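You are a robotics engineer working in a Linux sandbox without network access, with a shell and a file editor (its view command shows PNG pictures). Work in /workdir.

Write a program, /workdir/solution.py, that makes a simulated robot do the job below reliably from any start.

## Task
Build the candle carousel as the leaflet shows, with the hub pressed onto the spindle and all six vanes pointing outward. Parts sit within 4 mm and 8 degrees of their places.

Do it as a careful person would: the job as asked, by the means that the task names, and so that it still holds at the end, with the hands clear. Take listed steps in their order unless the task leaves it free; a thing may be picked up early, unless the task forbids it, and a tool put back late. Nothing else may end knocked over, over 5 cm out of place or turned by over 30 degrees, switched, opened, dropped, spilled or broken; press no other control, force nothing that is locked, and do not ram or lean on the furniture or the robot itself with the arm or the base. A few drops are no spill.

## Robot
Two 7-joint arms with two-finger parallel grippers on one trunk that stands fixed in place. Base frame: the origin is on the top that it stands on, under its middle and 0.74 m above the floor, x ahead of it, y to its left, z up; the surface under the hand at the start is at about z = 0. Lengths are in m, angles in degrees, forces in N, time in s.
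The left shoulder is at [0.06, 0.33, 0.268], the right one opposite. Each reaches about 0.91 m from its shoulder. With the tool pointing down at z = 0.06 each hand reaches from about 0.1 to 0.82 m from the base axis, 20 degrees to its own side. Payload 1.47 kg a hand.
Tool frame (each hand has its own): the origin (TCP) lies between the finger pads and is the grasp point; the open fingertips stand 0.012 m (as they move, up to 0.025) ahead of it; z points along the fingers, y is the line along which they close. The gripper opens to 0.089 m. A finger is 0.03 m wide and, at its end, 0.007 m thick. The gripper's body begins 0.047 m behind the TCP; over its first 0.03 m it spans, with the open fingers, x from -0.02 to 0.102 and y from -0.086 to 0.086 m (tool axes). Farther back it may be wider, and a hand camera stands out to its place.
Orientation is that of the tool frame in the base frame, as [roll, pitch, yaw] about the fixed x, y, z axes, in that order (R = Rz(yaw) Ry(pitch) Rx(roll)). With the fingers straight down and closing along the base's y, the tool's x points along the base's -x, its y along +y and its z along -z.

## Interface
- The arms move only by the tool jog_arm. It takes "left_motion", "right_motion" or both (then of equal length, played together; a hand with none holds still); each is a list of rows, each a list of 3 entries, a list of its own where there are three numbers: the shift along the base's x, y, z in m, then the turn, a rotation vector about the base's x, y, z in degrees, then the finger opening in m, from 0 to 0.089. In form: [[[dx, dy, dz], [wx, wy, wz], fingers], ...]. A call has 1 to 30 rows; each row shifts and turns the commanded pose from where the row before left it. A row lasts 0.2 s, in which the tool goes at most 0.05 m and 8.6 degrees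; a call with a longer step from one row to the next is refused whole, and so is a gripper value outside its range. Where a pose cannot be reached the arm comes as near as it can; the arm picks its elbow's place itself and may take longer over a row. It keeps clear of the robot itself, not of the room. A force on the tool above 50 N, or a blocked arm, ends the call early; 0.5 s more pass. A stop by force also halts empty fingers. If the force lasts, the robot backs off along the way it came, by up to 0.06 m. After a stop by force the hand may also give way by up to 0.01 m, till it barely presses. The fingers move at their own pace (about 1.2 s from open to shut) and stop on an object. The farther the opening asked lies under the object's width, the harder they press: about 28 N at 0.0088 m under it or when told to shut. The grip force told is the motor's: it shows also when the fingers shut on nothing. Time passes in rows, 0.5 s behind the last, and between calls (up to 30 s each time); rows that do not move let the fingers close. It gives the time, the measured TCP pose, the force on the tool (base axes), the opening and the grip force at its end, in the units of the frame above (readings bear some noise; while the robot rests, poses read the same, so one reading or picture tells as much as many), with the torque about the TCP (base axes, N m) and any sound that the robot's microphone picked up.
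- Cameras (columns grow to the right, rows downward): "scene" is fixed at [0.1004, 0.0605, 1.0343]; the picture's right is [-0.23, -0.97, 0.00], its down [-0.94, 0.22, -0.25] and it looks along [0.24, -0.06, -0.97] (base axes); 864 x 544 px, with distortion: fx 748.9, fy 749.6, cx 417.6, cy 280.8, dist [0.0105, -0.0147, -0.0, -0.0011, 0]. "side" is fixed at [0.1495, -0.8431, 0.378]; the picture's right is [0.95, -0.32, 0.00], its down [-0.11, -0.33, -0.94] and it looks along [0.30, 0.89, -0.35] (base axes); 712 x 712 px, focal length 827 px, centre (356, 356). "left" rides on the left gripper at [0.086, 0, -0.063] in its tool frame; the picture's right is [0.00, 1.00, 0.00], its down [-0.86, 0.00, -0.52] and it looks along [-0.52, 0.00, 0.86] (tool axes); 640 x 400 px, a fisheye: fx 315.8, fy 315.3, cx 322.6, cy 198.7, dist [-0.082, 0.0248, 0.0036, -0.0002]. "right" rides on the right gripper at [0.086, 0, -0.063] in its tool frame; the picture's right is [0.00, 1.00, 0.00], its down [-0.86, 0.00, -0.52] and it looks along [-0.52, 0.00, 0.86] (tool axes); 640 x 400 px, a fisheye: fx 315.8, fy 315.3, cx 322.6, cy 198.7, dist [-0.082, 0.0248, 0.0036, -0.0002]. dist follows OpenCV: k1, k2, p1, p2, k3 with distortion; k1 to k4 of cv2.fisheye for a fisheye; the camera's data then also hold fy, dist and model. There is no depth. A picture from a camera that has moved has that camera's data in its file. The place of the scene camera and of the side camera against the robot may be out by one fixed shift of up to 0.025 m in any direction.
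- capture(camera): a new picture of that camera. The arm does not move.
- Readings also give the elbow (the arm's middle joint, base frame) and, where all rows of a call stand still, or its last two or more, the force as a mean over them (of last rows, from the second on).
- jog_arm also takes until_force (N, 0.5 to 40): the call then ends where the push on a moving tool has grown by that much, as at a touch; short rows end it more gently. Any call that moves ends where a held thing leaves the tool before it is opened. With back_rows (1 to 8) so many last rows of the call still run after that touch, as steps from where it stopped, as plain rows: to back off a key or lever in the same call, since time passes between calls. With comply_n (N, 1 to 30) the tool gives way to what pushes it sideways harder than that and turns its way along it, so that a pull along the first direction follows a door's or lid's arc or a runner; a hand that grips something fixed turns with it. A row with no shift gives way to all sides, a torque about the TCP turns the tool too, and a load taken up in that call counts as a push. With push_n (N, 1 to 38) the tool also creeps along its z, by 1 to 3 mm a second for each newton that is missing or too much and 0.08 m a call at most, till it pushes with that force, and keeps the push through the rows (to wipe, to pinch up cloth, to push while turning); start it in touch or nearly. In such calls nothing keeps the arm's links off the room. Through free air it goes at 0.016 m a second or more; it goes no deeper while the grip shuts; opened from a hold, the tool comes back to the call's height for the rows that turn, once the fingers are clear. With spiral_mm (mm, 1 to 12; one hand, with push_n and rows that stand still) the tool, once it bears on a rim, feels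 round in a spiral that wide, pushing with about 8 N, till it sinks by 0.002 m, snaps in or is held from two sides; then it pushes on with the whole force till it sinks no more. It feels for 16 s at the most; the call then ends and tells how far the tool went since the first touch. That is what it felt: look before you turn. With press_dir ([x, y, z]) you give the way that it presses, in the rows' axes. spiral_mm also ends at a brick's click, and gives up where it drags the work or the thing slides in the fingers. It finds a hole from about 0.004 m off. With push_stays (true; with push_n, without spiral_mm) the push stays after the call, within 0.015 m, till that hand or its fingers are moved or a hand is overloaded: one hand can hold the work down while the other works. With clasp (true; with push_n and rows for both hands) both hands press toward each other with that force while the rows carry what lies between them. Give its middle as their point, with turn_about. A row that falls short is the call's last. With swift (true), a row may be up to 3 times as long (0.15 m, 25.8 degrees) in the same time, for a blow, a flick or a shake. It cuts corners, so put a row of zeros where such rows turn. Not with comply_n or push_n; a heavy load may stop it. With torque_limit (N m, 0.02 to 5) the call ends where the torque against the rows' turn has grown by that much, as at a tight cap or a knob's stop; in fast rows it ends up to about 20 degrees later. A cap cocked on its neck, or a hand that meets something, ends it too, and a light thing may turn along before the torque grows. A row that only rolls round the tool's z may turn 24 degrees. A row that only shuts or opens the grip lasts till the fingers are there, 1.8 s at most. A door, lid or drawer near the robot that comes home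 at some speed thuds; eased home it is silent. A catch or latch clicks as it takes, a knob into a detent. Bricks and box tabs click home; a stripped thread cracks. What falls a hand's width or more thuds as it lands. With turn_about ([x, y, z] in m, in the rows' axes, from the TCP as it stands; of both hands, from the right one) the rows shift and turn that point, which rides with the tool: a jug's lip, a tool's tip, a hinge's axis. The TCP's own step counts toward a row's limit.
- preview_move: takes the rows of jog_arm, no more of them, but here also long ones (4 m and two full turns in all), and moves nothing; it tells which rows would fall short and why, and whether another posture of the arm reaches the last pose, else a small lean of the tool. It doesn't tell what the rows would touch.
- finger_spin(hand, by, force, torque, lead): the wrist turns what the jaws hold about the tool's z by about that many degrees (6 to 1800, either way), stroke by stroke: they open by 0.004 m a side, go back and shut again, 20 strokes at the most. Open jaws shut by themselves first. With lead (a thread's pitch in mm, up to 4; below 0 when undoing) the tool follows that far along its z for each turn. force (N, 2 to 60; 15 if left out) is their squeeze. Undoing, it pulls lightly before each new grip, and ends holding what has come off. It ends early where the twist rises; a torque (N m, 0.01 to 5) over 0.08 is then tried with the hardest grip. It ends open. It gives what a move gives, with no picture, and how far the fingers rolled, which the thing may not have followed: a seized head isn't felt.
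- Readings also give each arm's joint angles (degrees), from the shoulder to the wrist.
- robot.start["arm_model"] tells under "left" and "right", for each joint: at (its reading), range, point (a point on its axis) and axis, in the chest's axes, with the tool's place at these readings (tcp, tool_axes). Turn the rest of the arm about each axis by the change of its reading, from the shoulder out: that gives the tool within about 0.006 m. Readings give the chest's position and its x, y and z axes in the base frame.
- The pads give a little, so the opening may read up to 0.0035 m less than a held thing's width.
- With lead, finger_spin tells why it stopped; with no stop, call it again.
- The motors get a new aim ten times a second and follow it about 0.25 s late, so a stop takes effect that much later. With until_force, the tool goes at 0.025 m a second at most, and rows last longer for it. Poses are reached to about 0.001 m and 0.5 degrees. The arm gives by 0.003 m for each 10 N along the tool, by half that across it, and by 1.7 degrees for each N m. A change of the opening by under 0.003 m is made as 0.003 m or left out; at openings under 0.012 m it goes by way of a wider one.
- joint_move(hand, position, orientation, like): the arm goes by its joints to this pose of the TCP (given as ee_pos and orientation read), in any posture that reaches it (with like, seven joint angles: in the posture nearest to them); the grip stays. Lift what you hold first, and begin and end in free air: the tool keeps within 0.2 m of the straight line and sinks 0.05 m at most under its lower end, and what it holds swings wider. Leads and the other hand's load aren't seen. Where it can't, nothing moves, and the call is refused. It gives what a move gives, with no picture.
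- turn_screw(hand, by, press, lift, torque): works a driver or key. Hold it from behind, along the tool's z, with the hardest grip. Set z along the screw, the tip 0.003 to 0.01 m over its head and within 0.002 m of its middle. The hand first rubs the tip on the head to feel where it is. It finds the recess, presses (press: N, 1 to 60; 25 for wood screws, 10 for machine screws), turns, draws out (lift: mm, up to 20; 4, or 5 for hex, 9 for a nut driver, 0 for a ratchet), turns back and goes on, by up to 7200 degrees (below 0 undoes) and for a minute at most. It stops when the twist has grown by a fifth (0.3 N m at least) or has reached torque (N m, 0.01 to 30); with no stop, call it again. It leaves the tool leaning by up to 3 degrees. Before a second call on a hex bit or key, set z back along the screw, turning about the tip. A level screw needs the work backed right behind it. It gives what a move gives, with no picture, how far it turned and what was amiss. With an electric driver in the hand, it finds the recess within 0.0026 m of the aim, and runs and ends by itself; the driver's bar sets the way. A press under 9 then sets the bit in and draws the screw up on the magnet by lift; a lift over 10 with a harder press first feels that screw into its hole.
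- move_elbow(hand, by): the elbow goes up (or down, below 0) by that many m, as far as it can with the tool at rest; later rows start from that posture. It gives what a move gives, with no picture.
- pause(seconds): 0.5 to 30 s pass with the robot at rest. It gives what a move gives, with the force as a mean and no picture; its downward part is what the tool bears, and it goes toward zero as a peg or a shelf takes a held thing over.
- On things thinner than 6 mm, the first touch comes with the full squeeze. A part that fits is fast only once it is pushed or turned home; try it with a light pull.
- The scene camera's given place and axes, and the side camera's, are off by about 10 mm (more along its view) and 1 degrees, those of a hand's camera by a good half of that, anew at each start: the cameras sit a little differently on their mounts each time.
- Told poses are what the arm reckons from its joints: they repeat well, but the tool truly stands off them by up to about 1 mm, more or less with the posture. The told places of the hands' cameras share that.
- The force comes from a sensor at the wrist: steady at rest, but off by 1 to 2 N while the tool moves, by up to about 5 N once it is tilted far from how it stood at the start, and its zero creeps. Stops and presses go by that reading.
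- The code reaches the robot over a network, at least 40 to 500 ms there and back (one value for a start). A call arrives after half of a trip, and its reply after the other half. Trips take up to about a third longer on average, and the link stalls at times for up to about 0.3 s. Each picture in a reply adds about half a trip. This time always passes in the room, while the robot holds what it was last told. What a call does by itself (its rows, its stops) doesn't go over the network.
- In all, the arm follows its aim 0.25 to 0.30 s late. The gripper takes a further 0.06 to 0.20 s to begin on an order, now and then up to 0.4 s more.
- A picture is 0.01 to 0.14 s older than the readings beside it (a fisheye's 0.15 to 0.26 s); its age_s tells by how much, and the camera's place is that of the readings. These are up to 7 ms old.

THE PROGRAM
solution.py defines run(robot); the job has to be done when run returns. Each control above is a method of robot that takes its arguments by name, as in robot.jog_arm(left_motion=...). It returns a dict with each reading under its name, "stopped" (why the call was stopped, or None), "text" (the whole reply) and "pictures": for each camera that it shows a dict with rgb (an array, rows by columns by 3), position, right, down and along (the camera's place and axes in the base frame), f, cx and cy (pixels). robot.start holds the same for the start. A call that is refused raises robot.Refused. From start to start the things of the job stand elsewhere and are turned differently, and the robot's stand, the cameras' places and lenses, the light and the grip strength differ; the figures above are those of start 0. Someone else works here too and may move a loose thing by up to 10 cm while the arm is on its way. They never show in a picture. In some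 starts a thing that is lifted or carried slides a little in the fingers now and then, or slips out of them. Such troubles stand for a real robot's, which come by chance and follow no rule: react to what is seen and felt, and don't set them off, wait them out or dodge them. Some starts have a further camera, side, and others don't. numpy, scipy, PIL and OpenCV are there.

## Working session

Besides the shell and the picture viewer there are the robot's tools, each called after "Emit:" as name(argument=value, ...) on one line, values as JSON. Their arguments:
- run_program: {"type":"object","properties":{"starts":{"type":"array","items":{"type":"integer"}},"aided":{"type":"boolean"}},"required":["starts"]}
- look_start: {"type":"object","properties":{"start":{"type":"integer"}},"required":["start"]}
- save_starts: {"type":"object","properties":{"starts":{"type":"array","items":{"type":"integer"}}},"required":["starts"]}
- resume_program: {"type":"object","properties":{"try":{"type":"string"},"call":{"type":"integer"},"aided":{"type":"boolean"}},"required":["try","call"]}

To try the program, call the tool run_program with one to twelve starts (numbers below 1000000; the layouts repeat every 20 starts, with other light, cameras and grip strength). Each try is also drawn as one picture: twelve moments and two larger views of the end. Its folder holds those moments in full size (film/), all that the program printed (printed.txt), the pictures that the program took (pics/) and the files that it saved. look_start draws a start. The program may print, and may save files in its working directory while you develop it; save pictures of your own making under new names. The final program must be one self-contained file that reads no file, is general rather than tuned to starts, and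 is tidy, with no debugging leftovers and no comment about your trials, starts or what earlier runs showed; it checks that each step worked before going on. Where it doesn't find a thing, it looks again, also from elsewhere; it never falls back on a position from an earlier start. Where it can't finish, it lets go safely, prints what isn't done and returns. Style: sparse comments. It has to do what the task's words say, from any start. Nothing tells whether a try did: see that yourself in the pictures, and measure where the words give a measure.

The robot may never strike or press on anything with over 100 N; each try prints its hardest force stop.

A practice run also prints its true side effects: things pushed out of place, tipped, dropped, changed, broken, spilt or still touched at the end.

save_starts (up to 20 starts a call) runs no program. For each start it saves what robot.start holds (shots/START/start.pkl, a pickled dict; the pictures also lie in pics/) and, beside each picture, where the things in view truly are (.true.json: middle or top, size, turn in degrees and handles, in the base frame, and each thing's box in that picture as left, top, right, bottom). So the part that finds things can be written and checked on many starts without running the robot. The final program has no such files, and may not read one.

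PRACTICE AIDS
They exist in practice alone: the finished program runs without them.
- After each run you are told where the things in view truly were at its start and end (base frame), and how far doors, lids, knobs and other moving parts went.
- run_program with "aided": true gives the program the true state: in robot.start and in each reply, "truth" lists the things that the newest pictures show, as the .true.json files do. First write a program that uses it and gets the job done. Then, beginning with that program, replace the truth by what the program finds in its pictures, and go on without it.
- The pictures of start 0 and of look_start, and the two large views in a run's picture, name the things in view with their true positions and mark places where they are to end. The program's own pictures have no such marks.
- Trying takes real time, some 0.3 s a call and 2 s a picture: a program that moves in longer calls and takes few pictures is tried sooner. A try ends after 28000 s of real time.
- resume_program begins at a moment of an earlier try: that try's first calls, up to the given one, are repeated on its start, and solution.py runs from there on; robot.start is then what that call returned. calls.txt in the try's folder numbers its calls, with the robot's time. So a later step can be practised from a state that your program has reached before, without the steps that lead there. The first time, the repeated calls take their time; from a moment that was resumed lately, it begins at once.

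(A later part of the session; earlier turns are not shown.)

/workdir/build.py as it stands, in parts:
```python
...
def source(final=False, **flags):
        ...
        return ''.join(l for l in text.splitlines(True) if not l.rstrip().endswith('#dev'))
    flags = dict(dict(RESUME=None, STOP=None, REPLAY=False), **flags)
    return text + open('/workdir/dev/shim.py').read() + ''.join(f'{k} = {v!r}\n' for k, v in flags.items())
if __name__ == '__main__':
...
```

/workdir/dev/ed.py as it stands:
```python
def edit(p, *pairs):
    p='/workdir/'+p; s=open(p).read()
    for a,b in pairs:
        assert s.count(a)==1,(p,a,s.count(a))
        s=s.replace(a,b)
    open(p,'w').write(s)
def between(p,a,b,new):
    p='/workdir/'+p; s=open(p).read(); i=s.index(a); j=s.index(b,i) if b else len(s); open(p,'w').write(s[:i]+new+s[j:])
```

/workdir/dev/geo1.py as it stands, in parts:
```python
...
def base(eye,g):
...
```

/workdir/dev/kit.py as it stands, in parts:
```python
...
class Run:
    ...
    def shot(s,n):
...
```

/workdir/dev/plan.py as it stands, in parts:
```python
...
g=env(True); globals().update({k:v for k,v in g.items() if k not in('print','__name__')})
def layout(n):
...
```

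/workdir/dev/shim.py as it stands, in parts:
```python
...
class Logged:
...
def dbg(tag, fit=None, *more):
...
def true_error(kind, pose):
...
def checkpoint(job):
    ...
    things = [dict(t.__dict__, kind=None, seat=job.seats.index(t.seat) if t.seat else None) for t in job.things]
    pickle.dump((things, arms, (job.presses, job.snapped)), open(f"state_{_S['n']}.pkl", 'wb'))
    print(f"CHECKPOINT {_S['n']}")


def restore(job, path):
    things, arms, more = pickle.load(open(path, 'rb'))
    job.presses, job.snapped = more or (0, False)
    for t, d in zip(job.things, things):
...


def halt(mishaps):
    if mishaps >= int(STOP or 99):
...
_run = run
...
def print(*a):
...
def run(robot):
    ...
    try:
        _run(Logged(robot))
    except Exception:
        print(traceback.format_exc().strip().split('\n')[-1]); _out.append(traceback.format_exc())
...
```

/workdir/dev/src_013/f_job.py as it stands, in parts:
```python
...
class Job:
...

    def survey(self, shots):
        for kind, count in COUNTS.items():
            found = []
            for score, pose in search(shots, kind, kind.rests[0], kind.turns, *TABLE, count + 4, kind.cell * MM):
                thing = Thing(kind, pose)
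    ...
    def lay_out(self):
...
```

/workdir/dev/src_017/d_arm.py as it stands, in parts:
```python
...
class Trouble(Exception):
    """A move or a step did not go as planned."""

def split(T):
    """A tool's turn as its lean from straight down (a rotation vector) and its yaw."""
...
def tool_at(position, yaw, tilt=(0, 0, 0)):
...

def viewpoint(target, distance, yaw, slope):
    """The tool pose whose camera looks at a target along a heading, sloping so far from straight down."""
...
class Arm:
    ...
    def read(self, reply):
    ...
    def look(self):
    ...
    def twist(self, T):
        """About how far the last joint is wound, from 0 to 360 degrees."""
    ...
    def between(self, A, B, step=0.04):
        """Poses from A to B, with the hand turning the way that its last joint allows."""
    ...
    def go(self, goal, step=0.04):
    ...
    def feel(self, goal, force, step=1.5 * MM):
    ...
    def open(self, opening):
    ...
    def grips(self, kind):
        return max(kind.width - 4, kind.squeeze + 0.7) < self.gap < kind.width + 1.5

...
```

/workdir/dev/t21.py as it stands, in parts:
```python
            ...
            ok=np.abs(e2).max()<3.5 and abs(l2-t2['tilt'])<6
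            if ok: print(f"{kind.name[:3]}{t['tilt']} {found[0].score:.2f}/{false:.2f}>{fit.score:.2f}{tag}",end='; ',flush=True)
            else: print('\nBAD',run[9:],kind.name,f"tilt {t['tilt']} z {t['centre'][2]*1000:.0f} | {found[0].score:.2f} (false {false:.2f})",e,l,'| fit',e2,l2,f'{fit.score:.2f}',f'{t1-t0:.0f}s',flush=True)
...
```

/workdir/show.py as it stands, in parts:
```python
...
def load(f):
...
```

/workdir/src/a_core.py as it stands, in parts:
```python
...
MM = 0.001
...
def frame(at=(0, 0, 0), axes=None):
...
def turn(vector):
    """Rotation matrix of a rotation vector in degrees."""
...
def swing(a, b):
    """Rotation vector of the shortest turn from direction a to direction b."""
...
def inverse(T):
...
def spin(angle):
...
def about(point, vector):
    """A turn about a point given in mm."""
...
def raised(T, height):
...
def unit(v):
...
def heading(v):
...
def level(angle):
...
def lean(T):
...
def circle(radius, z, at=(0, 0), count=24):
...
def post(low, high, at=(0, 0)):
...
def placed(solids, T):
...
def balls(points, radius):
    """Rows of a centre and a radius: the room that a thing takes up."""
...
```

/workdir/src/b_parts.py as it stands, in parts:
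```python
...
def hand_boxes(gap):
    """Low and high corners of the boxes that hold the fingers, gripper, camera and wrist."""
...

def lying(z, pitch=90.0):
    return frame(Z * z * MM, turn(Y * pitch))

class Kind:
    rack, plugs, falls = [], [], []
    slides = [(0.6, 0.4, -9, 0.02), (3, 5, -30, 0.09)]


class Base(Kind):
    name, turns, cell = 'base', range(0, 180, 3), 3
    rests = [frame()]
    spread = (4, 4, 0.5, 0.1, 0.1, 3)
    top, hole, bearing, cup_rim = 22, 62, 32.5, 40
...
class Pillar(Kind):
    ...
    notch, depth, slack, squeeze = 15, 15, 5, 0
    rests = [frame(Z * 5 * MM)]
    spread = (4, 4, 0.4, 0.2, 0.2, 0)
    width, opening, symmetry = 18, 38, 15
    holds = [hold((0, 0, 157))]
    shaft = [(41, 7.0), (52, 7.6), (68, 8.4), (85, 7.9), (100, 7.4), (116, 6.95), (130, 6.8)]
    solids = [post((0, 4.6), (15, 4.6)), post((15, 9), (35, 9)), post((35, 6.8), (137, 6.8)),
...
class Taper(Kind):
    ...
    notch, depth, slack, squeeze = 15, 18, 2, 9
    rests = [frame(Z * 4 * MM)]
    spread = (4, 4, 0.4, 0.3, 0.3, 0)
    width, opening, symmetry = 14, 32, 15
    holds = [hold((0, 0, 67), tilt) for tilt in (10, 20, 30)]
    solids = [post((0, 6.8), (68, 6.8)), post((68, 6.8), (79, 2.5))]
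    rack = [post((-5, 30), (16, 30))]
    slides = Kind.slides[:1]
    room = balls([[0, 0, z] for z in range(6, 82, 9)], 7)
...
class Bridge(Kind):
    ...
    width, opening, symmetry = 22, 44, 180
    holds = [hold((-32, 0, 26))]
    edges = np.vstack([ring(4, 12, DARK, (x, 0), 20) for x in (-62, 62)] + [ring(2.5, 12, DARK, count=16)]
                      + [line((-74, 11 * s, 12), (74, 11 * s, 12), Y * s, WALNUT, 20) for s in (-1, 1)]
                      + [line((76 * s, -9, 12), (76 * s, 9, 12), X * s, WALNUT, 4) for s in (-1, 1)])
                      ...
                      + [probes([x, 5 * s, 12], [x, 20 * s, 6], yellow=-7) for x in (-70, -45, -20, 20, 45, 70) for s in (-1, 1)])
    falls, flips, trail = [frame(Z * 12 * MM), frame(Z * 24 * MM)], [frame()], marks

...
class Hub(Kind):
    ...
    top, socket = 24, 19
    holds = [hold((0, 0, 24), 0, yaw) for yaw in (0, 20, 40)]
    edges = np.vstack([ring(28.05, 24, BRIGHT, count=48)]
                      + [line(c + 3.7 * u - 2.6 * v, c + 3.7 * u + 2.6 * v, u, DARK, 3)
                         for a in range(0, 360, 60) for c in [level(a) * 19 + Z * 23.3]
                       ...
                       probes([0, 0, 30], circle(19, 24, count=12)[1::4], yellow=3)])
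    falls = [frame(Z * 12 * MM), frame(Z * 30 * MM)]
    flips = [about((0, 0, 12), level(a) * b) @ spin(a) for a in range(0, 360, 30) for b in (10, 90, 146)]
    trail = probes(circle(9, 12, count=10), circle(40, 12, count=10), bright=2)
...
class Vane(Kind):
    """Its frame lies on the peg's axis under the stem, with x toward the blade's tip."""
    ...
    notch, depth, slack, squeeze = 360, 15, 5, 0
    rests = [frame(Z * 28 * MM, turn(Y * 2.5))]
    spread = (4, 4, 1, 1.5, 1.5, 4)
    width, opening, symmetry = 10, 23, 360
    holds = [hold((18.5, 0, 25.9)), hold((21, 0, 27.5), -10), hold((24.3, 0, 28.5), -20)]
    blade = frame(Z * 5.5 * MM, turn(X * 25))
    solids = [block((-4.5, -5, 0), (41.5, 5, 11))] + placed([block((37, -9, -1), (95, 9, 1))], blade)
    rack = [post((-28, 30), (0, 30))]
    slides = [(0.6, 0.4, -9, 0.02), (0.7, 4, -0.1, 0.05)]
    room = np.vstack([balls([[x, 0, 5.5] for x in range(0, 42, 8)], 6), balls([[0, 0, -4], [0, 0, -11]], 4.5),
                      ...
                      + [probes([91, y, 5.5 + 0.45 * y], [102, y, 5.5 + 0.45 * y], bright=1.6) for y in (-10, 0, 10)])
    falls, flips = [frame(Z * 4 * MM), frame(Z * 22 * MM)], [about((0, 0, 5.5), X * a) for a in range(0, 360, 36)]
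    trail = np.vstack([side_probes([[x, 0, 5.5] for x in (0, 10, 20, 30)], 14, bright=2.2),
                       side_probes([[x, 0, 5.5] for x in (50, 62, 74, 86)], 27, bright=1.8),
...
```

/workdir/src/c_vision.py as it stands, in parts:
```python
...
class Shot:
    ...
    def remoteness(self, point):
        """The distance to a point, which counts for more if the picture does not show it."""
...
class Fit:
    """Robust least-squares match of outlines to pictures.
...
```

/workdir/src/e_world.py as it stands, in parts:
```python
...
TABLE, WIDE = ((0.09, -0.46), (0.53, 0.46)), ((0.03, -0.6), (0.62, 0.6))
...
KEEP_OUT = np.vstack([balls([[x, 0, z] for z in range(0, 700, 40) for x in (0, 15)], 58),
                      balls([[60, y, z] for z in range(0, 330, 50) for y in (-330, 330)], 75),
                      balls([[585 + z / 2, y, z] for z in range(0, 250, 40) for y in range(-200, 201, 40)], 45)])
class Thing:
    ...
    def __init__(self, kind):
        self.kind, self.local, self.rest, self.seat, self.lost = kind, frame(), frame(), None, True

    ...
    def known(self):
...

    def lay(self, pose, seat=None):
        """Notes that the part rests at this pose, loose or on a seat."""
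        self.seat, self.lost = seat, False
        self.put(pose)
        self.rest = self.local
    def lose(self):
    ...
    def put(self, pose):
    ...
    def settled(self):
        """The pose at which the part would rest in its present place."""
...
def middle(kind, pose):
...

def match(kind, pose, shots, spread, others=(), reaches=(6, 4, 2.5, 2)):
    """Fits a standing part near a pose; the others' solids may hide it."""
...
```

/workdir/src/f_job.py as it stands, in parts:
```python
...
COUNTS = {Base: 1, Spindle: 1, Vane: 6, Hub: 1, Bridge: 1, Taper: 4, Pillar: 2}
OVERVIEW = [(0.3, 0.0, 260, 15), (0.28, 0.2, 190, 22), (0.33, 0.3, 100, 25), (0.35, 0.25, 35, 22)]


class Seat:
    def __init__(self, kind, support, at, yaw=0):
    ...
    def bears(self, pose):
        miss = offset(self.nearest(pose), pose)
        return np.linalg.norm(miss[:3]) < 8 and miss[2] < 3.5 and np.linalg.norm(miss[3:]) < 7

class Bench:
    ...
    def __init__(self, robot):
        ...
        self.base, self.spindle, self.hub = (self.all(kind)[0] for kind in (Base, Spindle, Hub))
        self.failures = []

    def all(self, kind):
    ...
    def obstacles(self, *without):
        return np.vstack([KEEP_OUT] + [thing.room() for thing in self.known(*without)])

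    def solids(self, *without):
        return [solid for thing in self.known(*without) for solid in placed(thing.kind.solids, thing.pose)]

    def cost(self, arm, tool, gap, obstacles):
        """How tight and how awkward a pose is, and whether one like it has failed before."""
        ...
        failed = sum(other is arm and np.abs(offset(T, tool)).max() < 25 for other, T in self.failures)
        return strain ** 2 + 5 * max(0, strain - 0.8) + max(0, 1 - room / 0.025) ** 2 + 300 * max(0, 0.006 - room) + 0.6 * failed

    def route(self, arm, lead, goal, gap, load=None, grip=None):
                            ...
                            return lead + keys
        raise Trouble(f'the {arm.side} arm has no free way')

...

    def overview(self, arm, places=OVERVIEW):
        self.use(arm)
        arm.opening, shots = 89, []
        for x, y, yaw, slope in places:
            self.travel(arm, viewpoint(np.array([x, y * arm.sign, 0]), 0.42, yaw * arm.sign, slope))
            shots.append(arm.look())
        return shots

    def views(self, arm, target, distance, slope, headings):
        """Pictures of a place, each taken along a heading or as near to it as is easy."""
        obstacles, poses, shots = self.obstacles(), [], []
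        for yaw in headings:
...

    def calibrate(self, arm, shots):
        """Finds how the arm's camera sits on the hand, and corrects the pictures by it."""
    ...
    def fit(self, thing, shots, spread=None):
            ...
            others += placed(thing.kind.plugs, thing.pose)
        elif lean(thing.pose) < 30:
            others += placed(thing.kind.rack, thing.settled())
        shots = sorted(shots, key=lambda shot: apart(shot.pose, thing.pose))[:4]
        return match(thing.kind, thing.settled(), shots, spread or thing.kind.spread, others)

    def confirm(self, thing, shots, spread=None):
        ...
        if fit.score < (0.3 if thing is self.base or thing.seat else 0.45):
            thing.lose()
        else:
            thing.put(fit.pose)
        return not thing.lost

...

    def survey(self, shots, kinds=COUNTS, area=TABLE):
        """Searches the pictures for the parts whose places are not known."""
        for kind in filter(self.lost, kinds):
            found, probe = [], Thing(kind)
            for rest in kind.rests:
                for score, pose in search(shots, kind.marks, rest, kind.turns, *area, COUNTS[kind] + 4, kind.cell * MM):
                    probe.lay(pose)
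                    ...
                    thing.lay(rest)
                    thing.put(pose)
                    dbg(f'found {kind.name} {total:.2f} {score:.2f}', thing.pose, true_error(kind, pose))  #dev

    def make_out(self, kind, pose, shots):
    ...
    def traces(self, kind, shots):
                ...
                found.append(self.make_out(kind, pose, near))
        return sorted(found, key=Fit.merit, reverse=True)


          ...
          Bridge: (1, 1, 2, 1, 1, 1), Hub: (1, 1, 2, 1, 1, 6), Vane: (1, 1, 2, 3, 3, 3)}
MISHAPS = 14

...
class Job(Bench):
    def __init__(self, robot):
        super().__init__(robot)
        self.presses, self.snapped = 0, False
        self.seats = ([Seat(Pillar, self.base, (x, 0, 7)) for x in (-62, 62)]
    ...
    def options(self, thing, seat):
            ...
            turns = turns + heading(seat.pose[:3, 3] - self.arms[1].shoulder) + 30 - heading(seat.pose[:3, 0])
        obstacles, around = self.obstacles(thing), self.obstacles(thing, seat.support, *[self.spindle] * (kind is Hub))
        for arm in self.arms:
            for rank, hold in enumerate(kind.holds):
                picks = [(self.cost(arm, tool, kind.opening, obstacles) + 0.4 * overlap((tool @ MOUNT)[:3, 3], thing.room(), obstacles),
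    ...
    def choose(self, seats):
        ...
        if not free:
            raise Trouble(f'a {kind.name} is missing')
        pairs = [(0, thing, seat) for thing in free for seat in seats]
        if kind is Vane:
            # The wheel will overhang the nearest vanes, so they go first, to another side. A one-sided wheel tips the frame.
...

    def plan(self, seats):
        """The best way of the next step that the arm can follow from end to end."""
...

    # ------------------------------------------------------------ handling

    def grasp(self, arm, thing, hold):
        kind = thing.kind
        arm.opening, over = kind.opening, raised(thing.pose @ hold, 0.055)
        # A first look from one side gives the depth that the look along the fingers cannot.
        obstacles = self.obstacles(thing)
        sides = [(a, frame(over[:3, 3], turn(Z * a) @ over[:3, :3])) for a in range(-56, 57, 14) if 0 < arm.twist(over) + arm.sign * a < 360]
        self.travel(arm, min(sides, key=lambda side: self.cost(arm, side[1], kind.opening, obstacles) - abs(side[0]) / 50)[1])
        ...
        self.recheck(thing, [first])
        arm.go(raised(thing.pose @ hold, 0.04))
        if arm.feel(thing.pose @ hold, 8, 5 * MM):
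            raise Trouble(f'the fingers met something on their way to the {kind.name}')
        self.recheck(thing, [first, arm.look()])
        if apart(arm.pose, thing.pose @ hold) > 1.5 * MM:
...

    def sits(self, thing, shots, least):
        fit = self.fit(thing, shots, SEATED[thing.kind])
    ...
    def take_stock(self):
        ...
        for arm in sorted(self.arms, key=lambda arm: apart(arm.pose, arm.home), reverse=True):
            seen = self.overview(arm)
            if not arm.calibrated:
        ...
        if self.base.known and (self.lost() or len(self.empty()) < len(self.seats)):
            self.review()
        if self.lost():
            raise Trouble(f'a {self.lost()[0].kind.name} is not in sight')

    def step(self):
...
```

```bash
cd /workdir/dev; python3 - <<'E'
from ed import *
edit('src/b_parts.py',
('''def lying(z, pitch=90.0):''','''def slanted(z, tilt, depth):
    """A tilted hold in which the pads' leading corner reaches past the part's z axis by a depth."""
    s, c = np.sin(np.radians(tilt)), np.cos(np.radians(tilt))
    return hold((depth - 23 * s - 15 * abs(c), 0, z + 23 * c - 15 * s * np.clip(3 * c, -1, 1)), tilt)


def pinching(at, closing, toward, depth, tilts=(90,)):
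    """Tool poses that close along one direction on a point, and come at it about along another."""
    place = frame(np.array(at) * MM, np.column_stack([toward, closing, np.cross(toward, closing)]))
    return [place @ slanted(0, tilt, depth) @ spin(a) for tilt in tilts for a in (0, 180)]


def lying(z, pitch=90.0):'''),
("""class Kind:
    rack, plugs, falls = [], [], []
""",'''class Kind:
    """What is known of a kind of part.

    rests, marks: how it stands at first, and the probes that find it there; rack: the height of what it stands in.
    falls, flips, trail: the same for a fallen part, with its look-alike turns; the first fall suits a hold.
    holds, slants: tool poses for mounting it; pinches: more of them, only for laying it out anew.
    """
    rack, plugs, slants = 0, [], []
'''),
("""    holds = [hold((0, 0, 157))]
""","""    holds, slants = [hold((0, 0, 157))], [slanted(147, tilt, 6) for tilt in (45, 60, 30)]
    pinches = [T for z in (88, 48, 128) for T in pinching(Z * z, Y, X, 5, (90, 70, 110))]
"""),
("    rests = [frame(Z * 5 * MM)]\n","    rests, rack = [frame(Z * 5 * MM)], 20\n"),
("""    rests = [frame(Z * 4 * MM)]
    spread = (4, 4, 0.4, 0.3, 0.3, 0)
    width, opening, symmetry = 14, 32, 15
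    holds = [hold((0, 0, 67), tilt) for tilt in (10, 20, 30)]
""","""    rests, rack = [frame(Z * 4 * MM)], 20
    spread = (4, 4, 0.4, 0.3, 0.3, 0)
    width, opening, symmetry = 14, 32, 15
    holds, slants = [hold((0, 0, 67), tilt) for tilt in (10, 20, 30)], [slanted(57, tilt, 4.5) for tilt in (45, 30)]
    pinches = [T for z in (36, 18, 54) for T in pinching(Z * z, Y, X, 4, (90, 70, 110))]
"""),
("    rack = [post((-5, 30), (16, 30))]\n",""),
("""    rests = [frame(Z * 4 * MM)]
    spread = (4, 4, 0.4, 0.3, 0.3, 0)
    width, opening, symmetry = 5, 30, 15
    length = 220
    holds = [hold((0, 0, 196))]
""","""    rests, rack = [frame(Z * 4 * MM)], 30
    spread = (4, 4, 0.4, 0.3, 0.3, 0)
    width, opening, symmetry = 5, 30, 15
    holds, slants = [hold((0, 0, 196))], [slanted(180, tilt, 8) for tilt in (45, 60, 30)]
    pinches = [T for z in (152, 180) for T in pinching(Z * z, Y, X, 5)]
"""),
("""    holds = [hold((-32, 0, 26))]
""","""    holds = [hold((-32, 0, 26))]
    pinches = [T for x in (0, -45, 45) for T in pinching((x, 0, 6), Y, -Z, 3, (90, 70, 110))]
"""),
("falls, flips, trail = [frame(Z * 12 * MM), frame(Z * 24 * MM)], [frame()], marks","falls, flips, trail = [frame(Z * z * MM) for z in (0, 12, 24, 175)], [frame()], marks"),
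("""for yaw in (0, 20, 40)]
""","""for yaw in (0, 20, 40)]
    pinches = [T for a in range(0, 180, 15) for b in range(0, 360, 20) for T in pinching(Z * 12, level(a), turn(level(a) * b) @ Z, 10)]
"""),
("    falls = [frame(Z * 12 * MM), frame(Z * 30 * MM)]\n","    falls = [frame(Z * z * MM) for z in (0, 14, 30)]\n"),
("    rests = [frame(Z * 28 * MM, turn(Y * 2.5))]\n","    rests, rack = [frame(Z * 28 * MM, turn(Y * 2.5))], 28\n"),
("    rack = [post((-28, 30), (0, 30))]\n",""),
("""hold((24.3, 0, 28.5), -20)]
""","""hold((24.3, 0, 28.5), -20)]
    pinches = (pinching((0, 0, -7), X, Z, 4.5, range(30, 151, 15))
               + [T for a in range(0, 360, 90) for T in pinching((21, 0, 5.5), turn(X * a) @ Y, turn(X * a) @ Z, 2, (90, 75, 105))])
"""),
("    falls, flips = [frame(Z * 4 * MM), frame(Z * 22 * MM)], [about((0, 0, 5.5), X * a) for a in range(0, 360, 36)]\n",
"    falls = [frame(Z * 14 * MM, turn(Y * 11) @ turn(X * -25))] + [frame(Z * z * MM) for z in (3, 190, 230)]\n    flips = [about((0, 0, 5.5), X * a) for a in range(0, 360, 36)]\n"))

edit('src/d_arm.py',
('''def split(T):''','''class NoWay(Trouble):
    """A move was not begun, as the arm cannot make it."""


def split(T):'''),
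('''def viewpoint(''','''def backed(T, distance):
    """A tool pose drawn back as steeply upward as the fingers allow around a part."""
    return frame(unit(Z - T[2, 1] * T[:3, 1]) * distance) @ T


def viewpoint('''),
("max(kind.width - 4, kind.squeeze + 0.7)","max(0.35 * kind.width, kind.squeeze + 0.7)"))

edit('src/e_world.py',
("self.kind, self.local, self.rest, self.seat, self.lost = kind, frame(), frame(), None, True","self.kind, self.local, self.rest = kind, frame(), frame()\n        self.seat, self.lost, self.fallen = None, True, False"),
("""    def lay(self, pose, seat=None):
        \"\"\"Notes that the part rests at this pose, loose or on a seat.\"\"\"
        self.seat, self.lost = seat, False
""","""    def lay(self, pose, seat=None, fallen=False):
        \"\"\"Notes that the part rests at this pose, loose or on a seat.\"\"\"
        self.seat, self.lost, self.fallen = seat, False, fallen
"""),
("def match(kind,",'''def set_down(thing, pinch):
    """The tool pose that lays a pinched part at the origin, turned as nearly as the table allows to its first
    fall, and by how many degrees it stays short of that."""
    tilt, yaw = split(thing.kind.falls[0] @ pinch)
    for share in np.linspace(1, 0, 26):
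        tool = tool_at(np.zeros(3), yaw, share * tilt)
        pose = tool @ inverse(pinch)
        part, hand = (thing.room(pose) @ [0, 0, 1, -1]).min(), lowest(tool, hand_boxes(thing.kind.opening))
        if part < hand + 7 * MM:
            break
    return frame([*-middle(thing.kind, pose)[:2], 1.5 * MM - min(part, hand)]) @ tool, (1 - share) * np.linalg.norm(tilt)


def match(kind,'''))

edit('src/f_job.py',
("(0.35, 0.25, 35, 22)]\n","(0.35, 0.25, 35, 22)]\nFURTHER = [(0.48, 0.05, 310, 30), (0.16, 0.1, 200, 35), (0.2, 0.5, 140, 30), (0.45, 0.48, 75, 30)]\nFALLEN = (3, 3, 1, 1.5, 1.5, 3)\n"),
("        self.failures = []\n","        self.failures, self.racks = [], []\n"),
("""        return np.vstack([KEEP_OUT] + [thing.room() for thing in self.known(*without)])
""","""        return np.vstack([KEEP_OUT] + [thing.room() for thing in self.known(*without)])

    def around(self, thing):
        \"\"\"What the hand has to miss when it takes a part.\"\"\"
        return np.vstack([self.obstacles(thing)] + self.racks * thing.fallen)
"""),
("""        return strain ** 2 + 5 * max(0, strain - 0.8) + max(0, 1 - room / 0.025) ** 2 + 300 * max(0, 0.006 - room) + 0.6 * failed
""","""        tight = max(0, 1 - room / 0.025) ** 2 + 300 * max(0, 0.006 - room) + 3000 * max(0, -lowest(tool, boxes))
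        return strain ** 2 + 5 * max(0, strain - 0.8) + tight + 0.6 * failed
"""),
("raise Trouble(f'the {arm.side} arm has no free way')","raise NoWay(f'the {arm.side} arm has no free way')"),
("""    def overview(self, arm, places=OVERVIEW):
        self.use(arm)
        arm.opening, shots = 89, []
        for x, y, yaw, slope in places:
            self.travel(arm, viewpoint(np.array([x, y * arm.sign, 0]), 0.42, yaw * arm.sign, slope))
            shots.append(arm.look())
        return shots
""","""    def pictures(self, arm, choices):
        \"\"\"A picture for each list of poses, from the first of them that the arm can reach.\"\"\"
        shots = []
        for poses in choices:
            for T in poses:
                try:
                    self.travel(arm, T)
                except NoWay:
                    continue
                shots.append(arm.look())
                break
        if not shots:
            raise Trouble(f'the {arm.side} camera cannot be brought into place')
        return shots

    def overview(self, arm, places):
        self.use(arm)
        arm.opening = 89
        return self.pictures(arm, [[viewpoint(np.array([x, y * arm.sign, 0]), 0.42, yaw * arm.sign, slope)] for x, y, yaw, slope in places])
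"""))
between('src/f_job.py',"        obstacles, poses, shots = self.obstacles(), [], []","    def calibrate(","""        obstacles, choices = self.obstacles(), []
        for yaw in headings:
            ways = [(a, viewpoint(target, distance, yaw * arm.sign + a, slope)) for a in range(-60, 61, 15)]
            ways.sort(key=lambda way: self.cost(arm, way[1], arm.opening, obstacles) + (way[0] / 50) ** 2)
            choices.append([T for _, T in ways[:3]])
        return self.pictures(arm, sorted(choices, key=lambda poses: arm.twist(poses[0]), reverse=arm.twist(arm.pose) > 180))

""")
edit('src/f_job.py',
("""        elif lean(thing.pose) < 30:
            others += placed(thing.kind.rack, thing.settled())
""","""        elif thing.kind.rack and not thing.fallen:
            others.append(post((0, 30), (thing.kind.rack, 30), thing.pose[:2, 3] / MM))
"""),
("shots, spread or thing.kind.spread, others)","shots, spread or (FALLEN if thing.fallen else thing.kind.spread), others)"),
("""    def survey(self, shots, kinds=COUNTS, area=TABLE):
        \"\"\"Searches the pictures for the parts whose places are not known.\"\"\"
        for kind in filter(self.lost, kinds):
""","""    def survey(self, shots):
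        \"\"\"Searches the pictures for parts that stand on the table and, the first time, in their racks.\"\"\"
        for kind in [kind for kind in COUNTS if self.lost(kind) and not (kind.rack and self.racks)]:
"""),
("kind.turns, *area,","kind.turns, *TABLE,"),
("""                    thing.put(pose)
                    dbg(f'found""","""                    thing.put(pose)
                    self.racks += [balls(circle(12, kind.rack - 12, pose[:2, 3] / MM, 6), 12)] * bool(kind.rack)
                    dbg(f'found"""),
("""        return sorted(found, key=Fit.merit, reverse=True)
""","""        return sorted((fit for fit in found if self.unclaimed(kind, fit.pose)), key=Fit.merit, reverse=True)

    def unclaimed(self, kind, pose):
        return all(np.linalg.norm(middle(kind, pose) - middle(kind, thing.pose)) > 8 * MM for thing in self.known() if thing.kind is kind)

    def track(self, thing, shots):
        \"\"\"Looks for a part that has fallen, and measures from nearby how it lies.\"\"\"
        kind = thing.kind
        for fit in self.traces(kind, shots)[:2]:
            dbg(f'trace {kind.name}', fit, true_error(kind, fit.pose))  #dev
            if fit.score < 0.45:
                break
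            target = middle(kind, fit.pose)
            arm = min(self.arms, key=lambda arm: abs(np.linalg.norm(target - arm.shoulder) - 0.45))
            self.use(arm)
            arm.opening = 89
            close = self.views(arm, target, 0.22, 25, (60, 180, 300)) + shots
            fit = self.make_out(kind, fit.pose, sorted(close, key=lambda shot: shot.remoteness(target))[:3])
            dbg(f'tracked {kind.name}', fit, true_error(kind, fit.pose))  #dev
            if fit.score > 0.53 and self.unclaimed(kind, fit.pose):
                roll = heading(-fit.pose[2, :3]) if kind.slants else 0
                return thing.lay(fit.pose @ spin(roll), fallen=True)
"""),
("self.presses, self.snapped = 0, False","self.presses, self.snapped, self.places = 0, False, OVERVIEW"),
("obstacles, around = self.obstacles(thing), self.obstacles(thing, seat.support,","obstacles, around = self.around(thing), self.obstacles(thing, seat.support,"),
("enumerate(kind.holds):","enumerate(kind.holds + kind.slants * thing.fallen):"),
("""            raise Trouble(f'a {kind.name} is missing')
""","""            raise Trouble(f'a {kind.name} is missing')
        free = sorted((thing for thing in free if thing.fallen), key=lambda thing: -middle(kind, thing.pose)[2])[:1] or free
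"""))
between('src/f_job.py',"    def plan(self, seats):","    # ------------------------------------------------------------ handling",'''    def rehearse(self, arm, thing, hold, place):
        """Whether the arm can follow the whole way from taking a part to letting it go."""
        pick = thing.pose @ hold
        self.use(arm)
        try:
            lead = self.route(arm, [arm.aimed], pick, thing.kind.opening) + [pick]
            self.route(arm, lead, place, thing.kind.width, thing, inverse(hold))
            return True
        except NoWay:
            self.failures += [(arm, pick), (arm, place)]
            return False

    def plan(self, seats):
        """The best way of the next step. A fallen part that no hold suits is laid out anew instead."""
        for _ in range(6):
            cost, thing, seat, arm, hold, turned = self.choose(seats)
            dbg(f'plan {thing.kind.name} {arm.side} cost {cost:.2f}', thing.pose @ hold, seat.pose @ turned @ hold)  #dev
            if cost > 8 or thing.fallen and self.cost(arm, thing.pose @ hold, thing.kind.opening, self.around(thing)) > 3:
                break
            if self.rehearse(arm, thing, hold, seat.pose @ turned @ hold):
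                return thing, seat, arm, hold, turned
        if thing.fallen:
            self.lay_out(thing)
        raise Trouble(f'no hand could bring the {thing.kind.name} to its place as it lay')

    def layouts(self, thing):
        """Ways to lay a part on a free spot so that a hold suits it: cost, arm, pinch, the tool's pose there."""
        kind, obstacles = thing.kind, self.around(thing)
        picks = [(self.cost(arm, thing.pose @ pinch, kind.opening, obstacles) + short / 30, arm, pinch, tool)
                 for pinch in kind.pinches if clearance(pinch, hand_boxes(kind.opening)[3:], kind.room) > 0
                 for tool, short in [set_down(thing, pinch)] for arm in self.arms]
        spots = [np.array([x, y, 0, 0]) for x in np.arange(0.16, 0.49, 0.04) for y in np.arange(-0.44, 0.45, 0.04)]
        later = kind.falls[0] @ (kind.slants or kind.holds)[0]
        for first, arm, pinch, tool in sorted(picks, key=lambda pick: pick[0])[:4]:
            spots.sort(key=lambda spot: 0.3 * abs(np.linalg.norm(spot[:3] - arm.shoulder) - 0.45) - min(gap_between(spot[None], obstacles), 0.11))
            for T in (frame(spot[:3]) @ spin(a) for spot in spots[:10] for a in range(0, 360, 30)):
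                pose = T @ tool @ inverse(pinch)
                again = frame(pose[:3, 3] * [1, 1, 0]) @ frame(axes=T[:3, :3]) @ later
                cost = (first + self.cost(arm, T @ tool, kind.opening, obstacles) + 100 * max(0, 0.03 - gap_between(thing.room(pose), obstacles))
                        + min(self.cost(other, again, kind.opening, obstacles) for other in self.arms))
                yield cost, arm, pinch, T @ tool

''')
edit('src/f_job.py',
("""        arm.opening, over = kind.opening, raised(thing.pose @ hold, 0.055)
""","""        arm.opening, over = kind.opening, backed(thing.pose @ hold, 0.055)
"""),
("""        obstacles = self.obstacles(thing)
        sides""","""        obstacles = self.around(thing)
        sides"""),
("""        arm.go(raised(thing.pose @ hold, 0.04))
        if arm.feel(thing.pose @ hold, 8, 5 * MM):
            raise Trouble(f'the fingers met something on their way to the {kind.name}')
""","""        arm.go(backed(thing.pose @ hold, 0.04))
        if arm.feel(thing.pose @ hold, 8, 5 * MM):
            arm.go(backed(arm.aimed, 0.04), 0.01)
            raise Trouble(f'the fingers met something on their way to the {kind.name}')
"""),
("""    def sits(self""",'''    def lay_out(self, thing):
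        for _ in range(4):
            cost, arm, pinch, place = min(self.layouts(thing), key=lambda way: way[0])
            dbg(f'lay out {thing.kind.name} {arm.side} cost {cost:.2f}', thing.pose @ pinch, place, place @ inverse(pinch))  #dev
            if cost < 14 and self.rehearse(arm, thing, pinch, place):
                break
        else:
            return
        self.failures.append((arm, thing.pose @ pinch))
        self.take(arm, thing, pinch)
        self.travel(arm, raised(place, 0.03))
        arm.feel(place, 4, 3 * MM)
        arm.load, thing.lost = None, True
        arm.open(thing.kind.opening)
        arm.go(arm.aimed @ frame(Z * -0.04), 0.008)

    def sits(self'''),
("""        \"\"\"Looks at the carousel from all round and notes which seats hold their parts.\"\"\"""","""        \"\"\"Looks at the carousel from all round, notes which seats hold their parts, and returns the pictures.\"\"\""""),
("""                    thing.lose()

    def sway""","""                    thing.lose()
        return shots

    def sway"""),
("seen = self.overview(arm)","seen = self.overview(arm, self.places)"),
("""            self.review()
        if self.lost():
            raise Trouble(f'a {self.lost()[0].kind.name} is not in sight')
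""","""            shots += self.review()
        for thing in self.lost() * self.base.known:
            self.track(thing, shots)
        self.places = OVERVIEW + FURTHER * bool(self.lost())
        if self.lost():
            raise Trouble(f'a {self.lost()[0].kind.name} is not in sight')
"""),
("miss[2] < 3.5 and","miss[2] < 3 and"),
("MISHAPS = 14","MISHAPS = 20"))
E
grep -n "kind.rack\|\.length\|\.hole\|\.bearing\|cup_rim\|\.top\b" ../src/*.py | cut -c1-160; cat plan.py | head -30; cd ..; python3 build.py
```

```text
../src/b_parts.py:79:    top, hole, bearing, cup_rim = 22, 62, 32.5, 40
../src/f_job.py:175:        elif thing.kind.rack and not thing.fallen:
../src/f_job.py:176:            others.append(post((0, 30), (thing.kind.rack, 30), thing.pose[:2, 3] / MM))
../src/f_job.py:196:        for kind in [kind for kind in COUNTS if self.lost(kind) and not (kind.rack and self.racks)]:
../src/f_job.py:211:                    self.racks += [balls(circle(12, kind.rack - 12, pose[:2, 3] / MM, 6), 12)] * bool(kind.rack)
../src/f_job.py:277:                      + [Seat(Vane, self.hub, level(a) * Hub.socket + Z * Hub.top, a) for a in range(0, 360, 60)])
../src/f_job.py:546:            return tool_at(apply(self.hub.pose, Z * (Hub.top + fingertip(17) + 2) * MM), yaw)
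"""Dry run of the plan on true layouts: costs, clearances and strains."""
from kit import *
import json
g=env(True); globals().update({k:v for k,v in g.items() if k not in('print','__name__')})
def layout(n):
    class R: start=pickle.load(open(f'/workdir/shots/{n}/start.pkl','rb'))
    job=Job(R); ts=json.load(open(glob.glob(f'/workdir/shots/{n}/pics/*scene.true.json')[0]))
    ts=ts if isinstance(ts,list) else ts['things']
    t=lambda name:[x for x in ts if x['name']==name][0]
    for K in (Base,Bridge,Hub):
        x=t(NAMES[K.name]); job.lost(K)[0].lay(frame([*x['centre'][:2],0])@spin(x['yaw']))
    for K,ps in ((Pillar,[(.44,.335),(.44,.385)]),(Taper,[(.44,y) for y in (.154,.196,.238,.28)]),(Spindle,[(.295,.35)]),(Vane,[(x,y) for x in (.273,.335,.397) for y in (-.1605,-.3025)])):
        for p in ps: job.lost(K)[0].lay(frame([*p,0])@spin(-90)@K.rests[0])
    for a in job.arms: a.reading=a.aim=a.home; a.reaches=lambda keys: True
    job.use=lambda arm: None
    return job
if __name__=='__main__':
  for n in map(int,sys.argv[1:]):
    job=layout(n); out=[]
    while job.due():
        nf=len(job.failures); thing,seat,arm,h,turned=job.plan(job.due()); ob=job.obstacles(thing); ob2=job.obstacles(thing,seat.support) if seat.kind is Vane else ob; bx=hand_boxes(seat.kind.opening)
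        A=thing.pose@h; B=seat.pose@turned@h
        c=[min(clearance(raised(T,z),bx,o) for z in np.arange(0,.25,.01))/MM for T,o in ((A,ob),(B,ob2))]
        out.append(f"{seat.kind.name[0]}{arm.side[0].upper()}{np.linalg.norm(split(A)[0]):.0f}:{c[0]:.0f}/{c[1]:.0f}"+(f"!{max(arm.strain(A),arm.strain(B)):.1f}" if max(arm.strain(A),arm.strain(B))>0.7 else '')+'X'*(len(job.failures)-nf))
        thing.lay(seat.pose@turned,seat)
        for a in job.arms: a.reading=a.aim=raised(B,.055) if a is arm else a.home
    print(n,' '.join(out))
1846 lines
```

```bash
cd /workdir/dev; python3 - <<'E'
from ed import *
edit('src/b_parts.py',("    top, hole, bearing, cup_rim = 22, 62, 32.5, 40\n",""))
edit('dev/shim.py',("def halt(mishaps):",'''def inject():
    mount, play = Job.mount, Arm.play
    state = {}

    def mounting(job, seats):
        if 'rng' not in state:
            rng = state['rng'] = np.random.default_rng(int(abs(job.robot.start['left_ee_pos'][0]) * 1e5) + len(DROP))
            groups = dict(p=[0, 1], s=[2], b=[3], t=[4, 5, 6, 7], h=[8], v=range(9, 15), x=[0, 1, 2, 2], y=[3, 8, 8])
            state['chosen'] = {int(rng.choice(groups[c])) for c in DROP}
        k = 15 - len(job.empty())
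        state['armed'] = k if k in state['chosen'] else None
        return mount(job, seats)

    def playing(arm, poses, **options):
        if arm.load and state.get('armed') is not None and len(poses) > 6 and not options:
            state['chosen'].discard(state['armed']); state['armed'] = None
            n = min(int(state['rng'].integers(3, 12)), len(poses) - 1)
            rows = arm.rows(poses[:n + 3])
            arm.opening = arm.load.kind.width + 8
            for row in rows[n:]:
                row[2] = arm.opening * MM
            arm.read(arm.robot.jog_arm(**{arm.side + '_motion': rows})); arm.aim = arm.reading
            raise Trouble('DEV DROP ' + arm.load.kind.name)
        return play(arm, poses, **options)
    Job.mount, Arm.play = mounting, playing


def halt(mishaps):'''),
("    try:\n        _run(Logged(robot))","    DROP and inject()\n    try:\n        _run(Logged(robot))"),
("(job.presses, job.snapped)), open","(job.presses, job.snapped, job.racks)), open"),
("job.presses, job.snapped = more or (0, False)","job.presses, job.snapped, job.racks = more"))
edit('build.py',("STOP=None,","STOP=None, DROP=None,"))
E
cat > t22.py <<'E'
"""Dry run of plans for fallen parts."""
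from plan import *
import time
rng=np.random.default_rng(int(sys.argv[1]))
g['dbg']=lambda *a:None
cases=[(Pillar,0,lying(9)),(Spindle,2,lying(51,103)),(Taper,5,lying(7)),(Taper,5,frame()),(Hub,8,frame(Z*.028,turn(Y*90))),(Hub,8,frame(Z*.036,turn(Y*146))),
 (Vane,10,Vane.falls[0]),(Vane,10,frame(Z*.0125,turn(X*169))),(Vane,10,frame(Z*.0125,turn(X*-169))),(Vane,10,frame(Z*.005,turn(Y*-8)@turn(X*83))),(Vane,13,frame(Z*.012,turn(X*140)))]
for K,step,rest in cases:
    job=layout(int(rng.choice([0,1,3,6])))
    for t in job.known():
        if t.kind.rack: job.racks.append(balls(circle(12,t.kind.rack-12,t.pose[:2,3]/MM,6),12))
    for k in range(step):
        seat=job.due()[0]; thing=[t for t in job.all(seat.kind) if not t.seat][0]; thing.lay(seat.pose,seat)
    thing=[t for t in job.all(K) if not t.seat][0]
    while True:
        y=rng.uniform(.05,.4)*(-1 if K is Vane else 1); thing.lay(frame([rng.uniform(.18,.47),y,0])@spin(rng.uniform(0,360))@rest,fallen=True)
        if gap_between(thing.room(),job.around(thing))>0: break
    t0=time.time(); cost,th,seat,arm,h,turned=job.choose(job.due()); first=job.cost(arm,thing.pose@h,K.opening,job.around(thing))
    print(K.name,round(lean(rest)),np.round(middle(K,thing.pose)[:2],2),f'direct {arm.side} {cost:.1f} pick {first:.1f} tilt {np.linalg.norm(split(thing.pose@h)[0]):.0f}',end=' | ')
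    cost,arm,pinch,place=min(job.layouts(thing),key=lambda w:w[0]); P=place@inverse(pinch)
    print(f'lay {arm.side} {cost:.1f} pinch {[i for i,p in enumerate(K.pinches) if p is pinch]} tilt {np.linalg.norm(split(thing.pose@pinch)[0]):.0f}->{np.linalg.norm(split(place)[0]):.0f} lean {lean(P):.0f} low {(thing.room(P)@[0,0,1,-1]).min()/MM:.0f}',np.round(middle(K,P)[:2],2),job.rehearse(arm,thing,pinch,place),f'{time.time()-t0:.0f}s')
E
python3 t22.py 1 > a.txt 2>&1 & python3 t22.py 2 > b.txt 2>&1; wait; cat a.txt b.txt
```

```text
pillar 90 [0.38 0.23] direct left 7.2 pick 6.8 tilt 30 | lay left 4.6 pinch [12] tilt 0->0 lean 90 low 2 [ 0.16 -0.16] True 2s
spindle 103 [0.31 0.13] direct right 5.0 pick 4.5 tilt 58 | lay right 0.0 pinch [3] tilt 13->13 lean 103 low 1 [ 0.48 -0.44] True 3s
taper 90 [0.24 0.28] direct right 7.0 pick 6.3 tilt 45 | lay right 0.0 pinch [14] tilt 20->20 lean 90 low 2 [ 0.48 -0.44] True 3s
taper 0 [0.41 0.29] direct right 1.1 pick 0.3 tilt 45 | lay left 6.8 pinch [15] tilt 70->20 lean 90 low 2 [0.36 0.44] True 3s
hub 90 [0.21 0.11] direct right 111.0 pick 110.9 tilt 90 | lay right 1.6 pinch [262] tilt 18->42 lean 38 low 4 [ 0.48 -0.44] True 3s
hub 146 [0.18 0.14] direct left 827.7 pick 827.2 tilt 146 | lay right 0.3 pinch [144] tilt 34->0 lean 180 low 2 [0.16 0.12] True 2s
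vane 27 [ 0.46 -0.28] direct right 2.2 pick 1.7 tilt 33 | lay right 0.3 pinch [32] tilt 25->25 lean 27 low 2 [ 0.48 -0.44] True 1s
vane 169 [ 0.47 -0.32] direct right 995.5 pick 995.1 tilt 169 | lay right 3.0 pinch [10] tilt 26->72 lean 93 low 2 [0.16 0.16] True 2s
vane 169 [ 0.46 -0.11] direct right 999.9 pick 999.1 tilt 169 | lay right 3.3 pinch [18] tilt 11->79 lean 101 low 7 [0.16 0.16] False 3s
vane 83 [ 0.2  -0.31] direct left 130.4 pick 129.5 tilt 81 | lay right 5.0 pinch [26] tilt 24->71 lean 26 low 2 [ 0.48 -0.44] True 2s
vane 140 [ 0.2  -0.26] direct right 864.6 pick 863.1 tilt 140 | lay left 5.1 pinch [1] tilt 20->75 lean 49 low 8 [0.16 0.12] True 2s
pillar 90 [0.31 0.44] direct left 0.5 pick 0.2 tilt 45 | lay left 0.7 pinch [12] tilt 0->0 lean 90 low 2 [ 0.16 -0.16] True 2s
spindle 103 [0.36 0.28] direct right 6.5 pick 6.1 tilt 58 | lay right 4.7 pinch [0] tilt 13->13 lean 103 low 1 [ 0.48 -0.44] True 2s
taper 90 [0.25 0.15] direct left 0.8 pick 0.2 tilt 45 | lay right 0.0 pinch [1] tilt 0->0 lean 90 low 2 [ 0.48 -0.44] True 3s
taper 0 [0.21 0.26] direct right 0.7 pick 0.0 tilt 10 | lay right 25.7 pinch [15] tilt 70->20 lean 90 low 2 [ 0.48 -0.44] False 3s
hub 90 [0.34 0.26] direct left 128.8 pick 128.6 tilt 90 | lay left 0.6 pinch [227] tilt 10->74 lean 6 low 7 [0.16 0.12] True 2s
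hub 146 [0.34 0.31] direct left 834.5 pick 834.3 tilt 146 | lay left 0.7 pinch [324] tilt 34->0 lean 180 low 2 [0.32 0.2 ] True 2s
vane 27 [ 0.23 -0.43] direct right 0.3 pick 0.0 tilt 27 | lay right 0.0 pinch [30] tilt 27->27 lean 27 low 1 [0.16 0.08] True 1s
vane 169 [ 0.18 -0.2 ] direct right 988.6 pick 987.7 tilt 169 | lay left 2.9 pinch [5] tilt 19->87 lean 81 low 2 [0.16 0.12] True 2s
vane 169 [ 0.17 -0.28] direct right 1002.5 pick 1002.1 tilt 169 | lay right 5.1 pinch [7] tilt 26->86 lean 104 low 2 [ 0.48 -0.44] True 2s
vane 83 [ 0.17 -0.13] direct left 130.5 pick 129.5 tilt 81 | lay left 1.4 pinch [27] tilt 24->71 lean 26 low 2 [0.2 0.2] True 2s
vane 140 [ 0.21 -0.35] direct right 857.2 pick 855.5 tilt 140 | lay right 4.8 pinch [1] tilt 20->75 lean 49 low 8 [ 0.48 -0.44] True 2s
```

```bash
cd /workdir/dev; python3 - <<'E'
from ed import *
edit('src/e_world.py',("@ tool, (1 - share) * np.linalg.norm(tilt)","@ tool, np.linalg.norm(swing(pose[2, :3], fall[2, :3]))"),("    tilt, yaw = split(thing.kind.falls[0] @ pinch)\n","    fall = thing.kind.falls[0]\n    tilt, yaw = split(fall @ pinch)\n"))
edit('dev/t21.py',("print(f\"{kind.name[:3]}{t['tilt']} ","print(f\"{kind.name[:3]}{t['tilt']} r{np.degrees(np.arctan2(*fit.pose[2,1:3])):.0f} p{-np.degrees(np.arcsin(fit.pose[2,0])):.0f} z{fit.pose[2,3]*1000:.1f} "))
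E
export OMP_NUM_THREADS=1; (timeout 560 python3 t21.py vane 0 1 17 > a.txt 2>&1 & timeout 560 python3 t21.py vane 3 102 105 > b.txt 2>&1; wait); cat a.txt b.txt
```

```text
van22 r0 p22 z42.0 0.84/0.54>0.94; van83 r-82 p-8 z5.8 0.81/0.54>0.88; 
BAD 0 vane tilt 145 z 34 | 0.67 (false 0.61) [ 5. -1. -8.] 34 | fit [ 5. -1. -8.] 35 0.75 16s
van169 r169 p-0 z12.5 0.87/0.53>0.86; 
BAD 1 vane tilt 169 z 12 | 0.83 (false 0.53) [ 0. -1.  0.] 169 | fit [-0. -3. -9.] 12 0.84 13s
van83 r-82 p-8 z5.9 0.78/0.53>0.87; van36 r-34 p10 z36.1 0.92/0.56>0.87; van169 r169 p-0 z12.4 0.72/0.56>0.79; van38 r-26 p28 z44.0 0.67/0.56>0.69; van138 r137 p-1 z10.8 0.81/0.55>0.89; van55 r-53 p-18 z10.5 0.84/0.55>0.77; 
BAD 3 vane tilt 83 z 12 | 0.55 (false 0.55) [ 61. 186.  -2.] 35 | fit [ 61. 185.  -1.] 26 0.42 16s
van27 r-25 p11 z14.7 0.82/0.51>0.92; van18 r-15 p-10 z15.7 0.70/0.51>0.91; van169 r169 p-0 z11.2 0.71/0.60>0.78; van36 r-25 p27 z39.8 0.87/0.47>0.90; van169 r170 p-0 z11.3 0.83/0.47>0.83; van138 r137 p-0 z11.2 0.72/0.47>0.72; 
```

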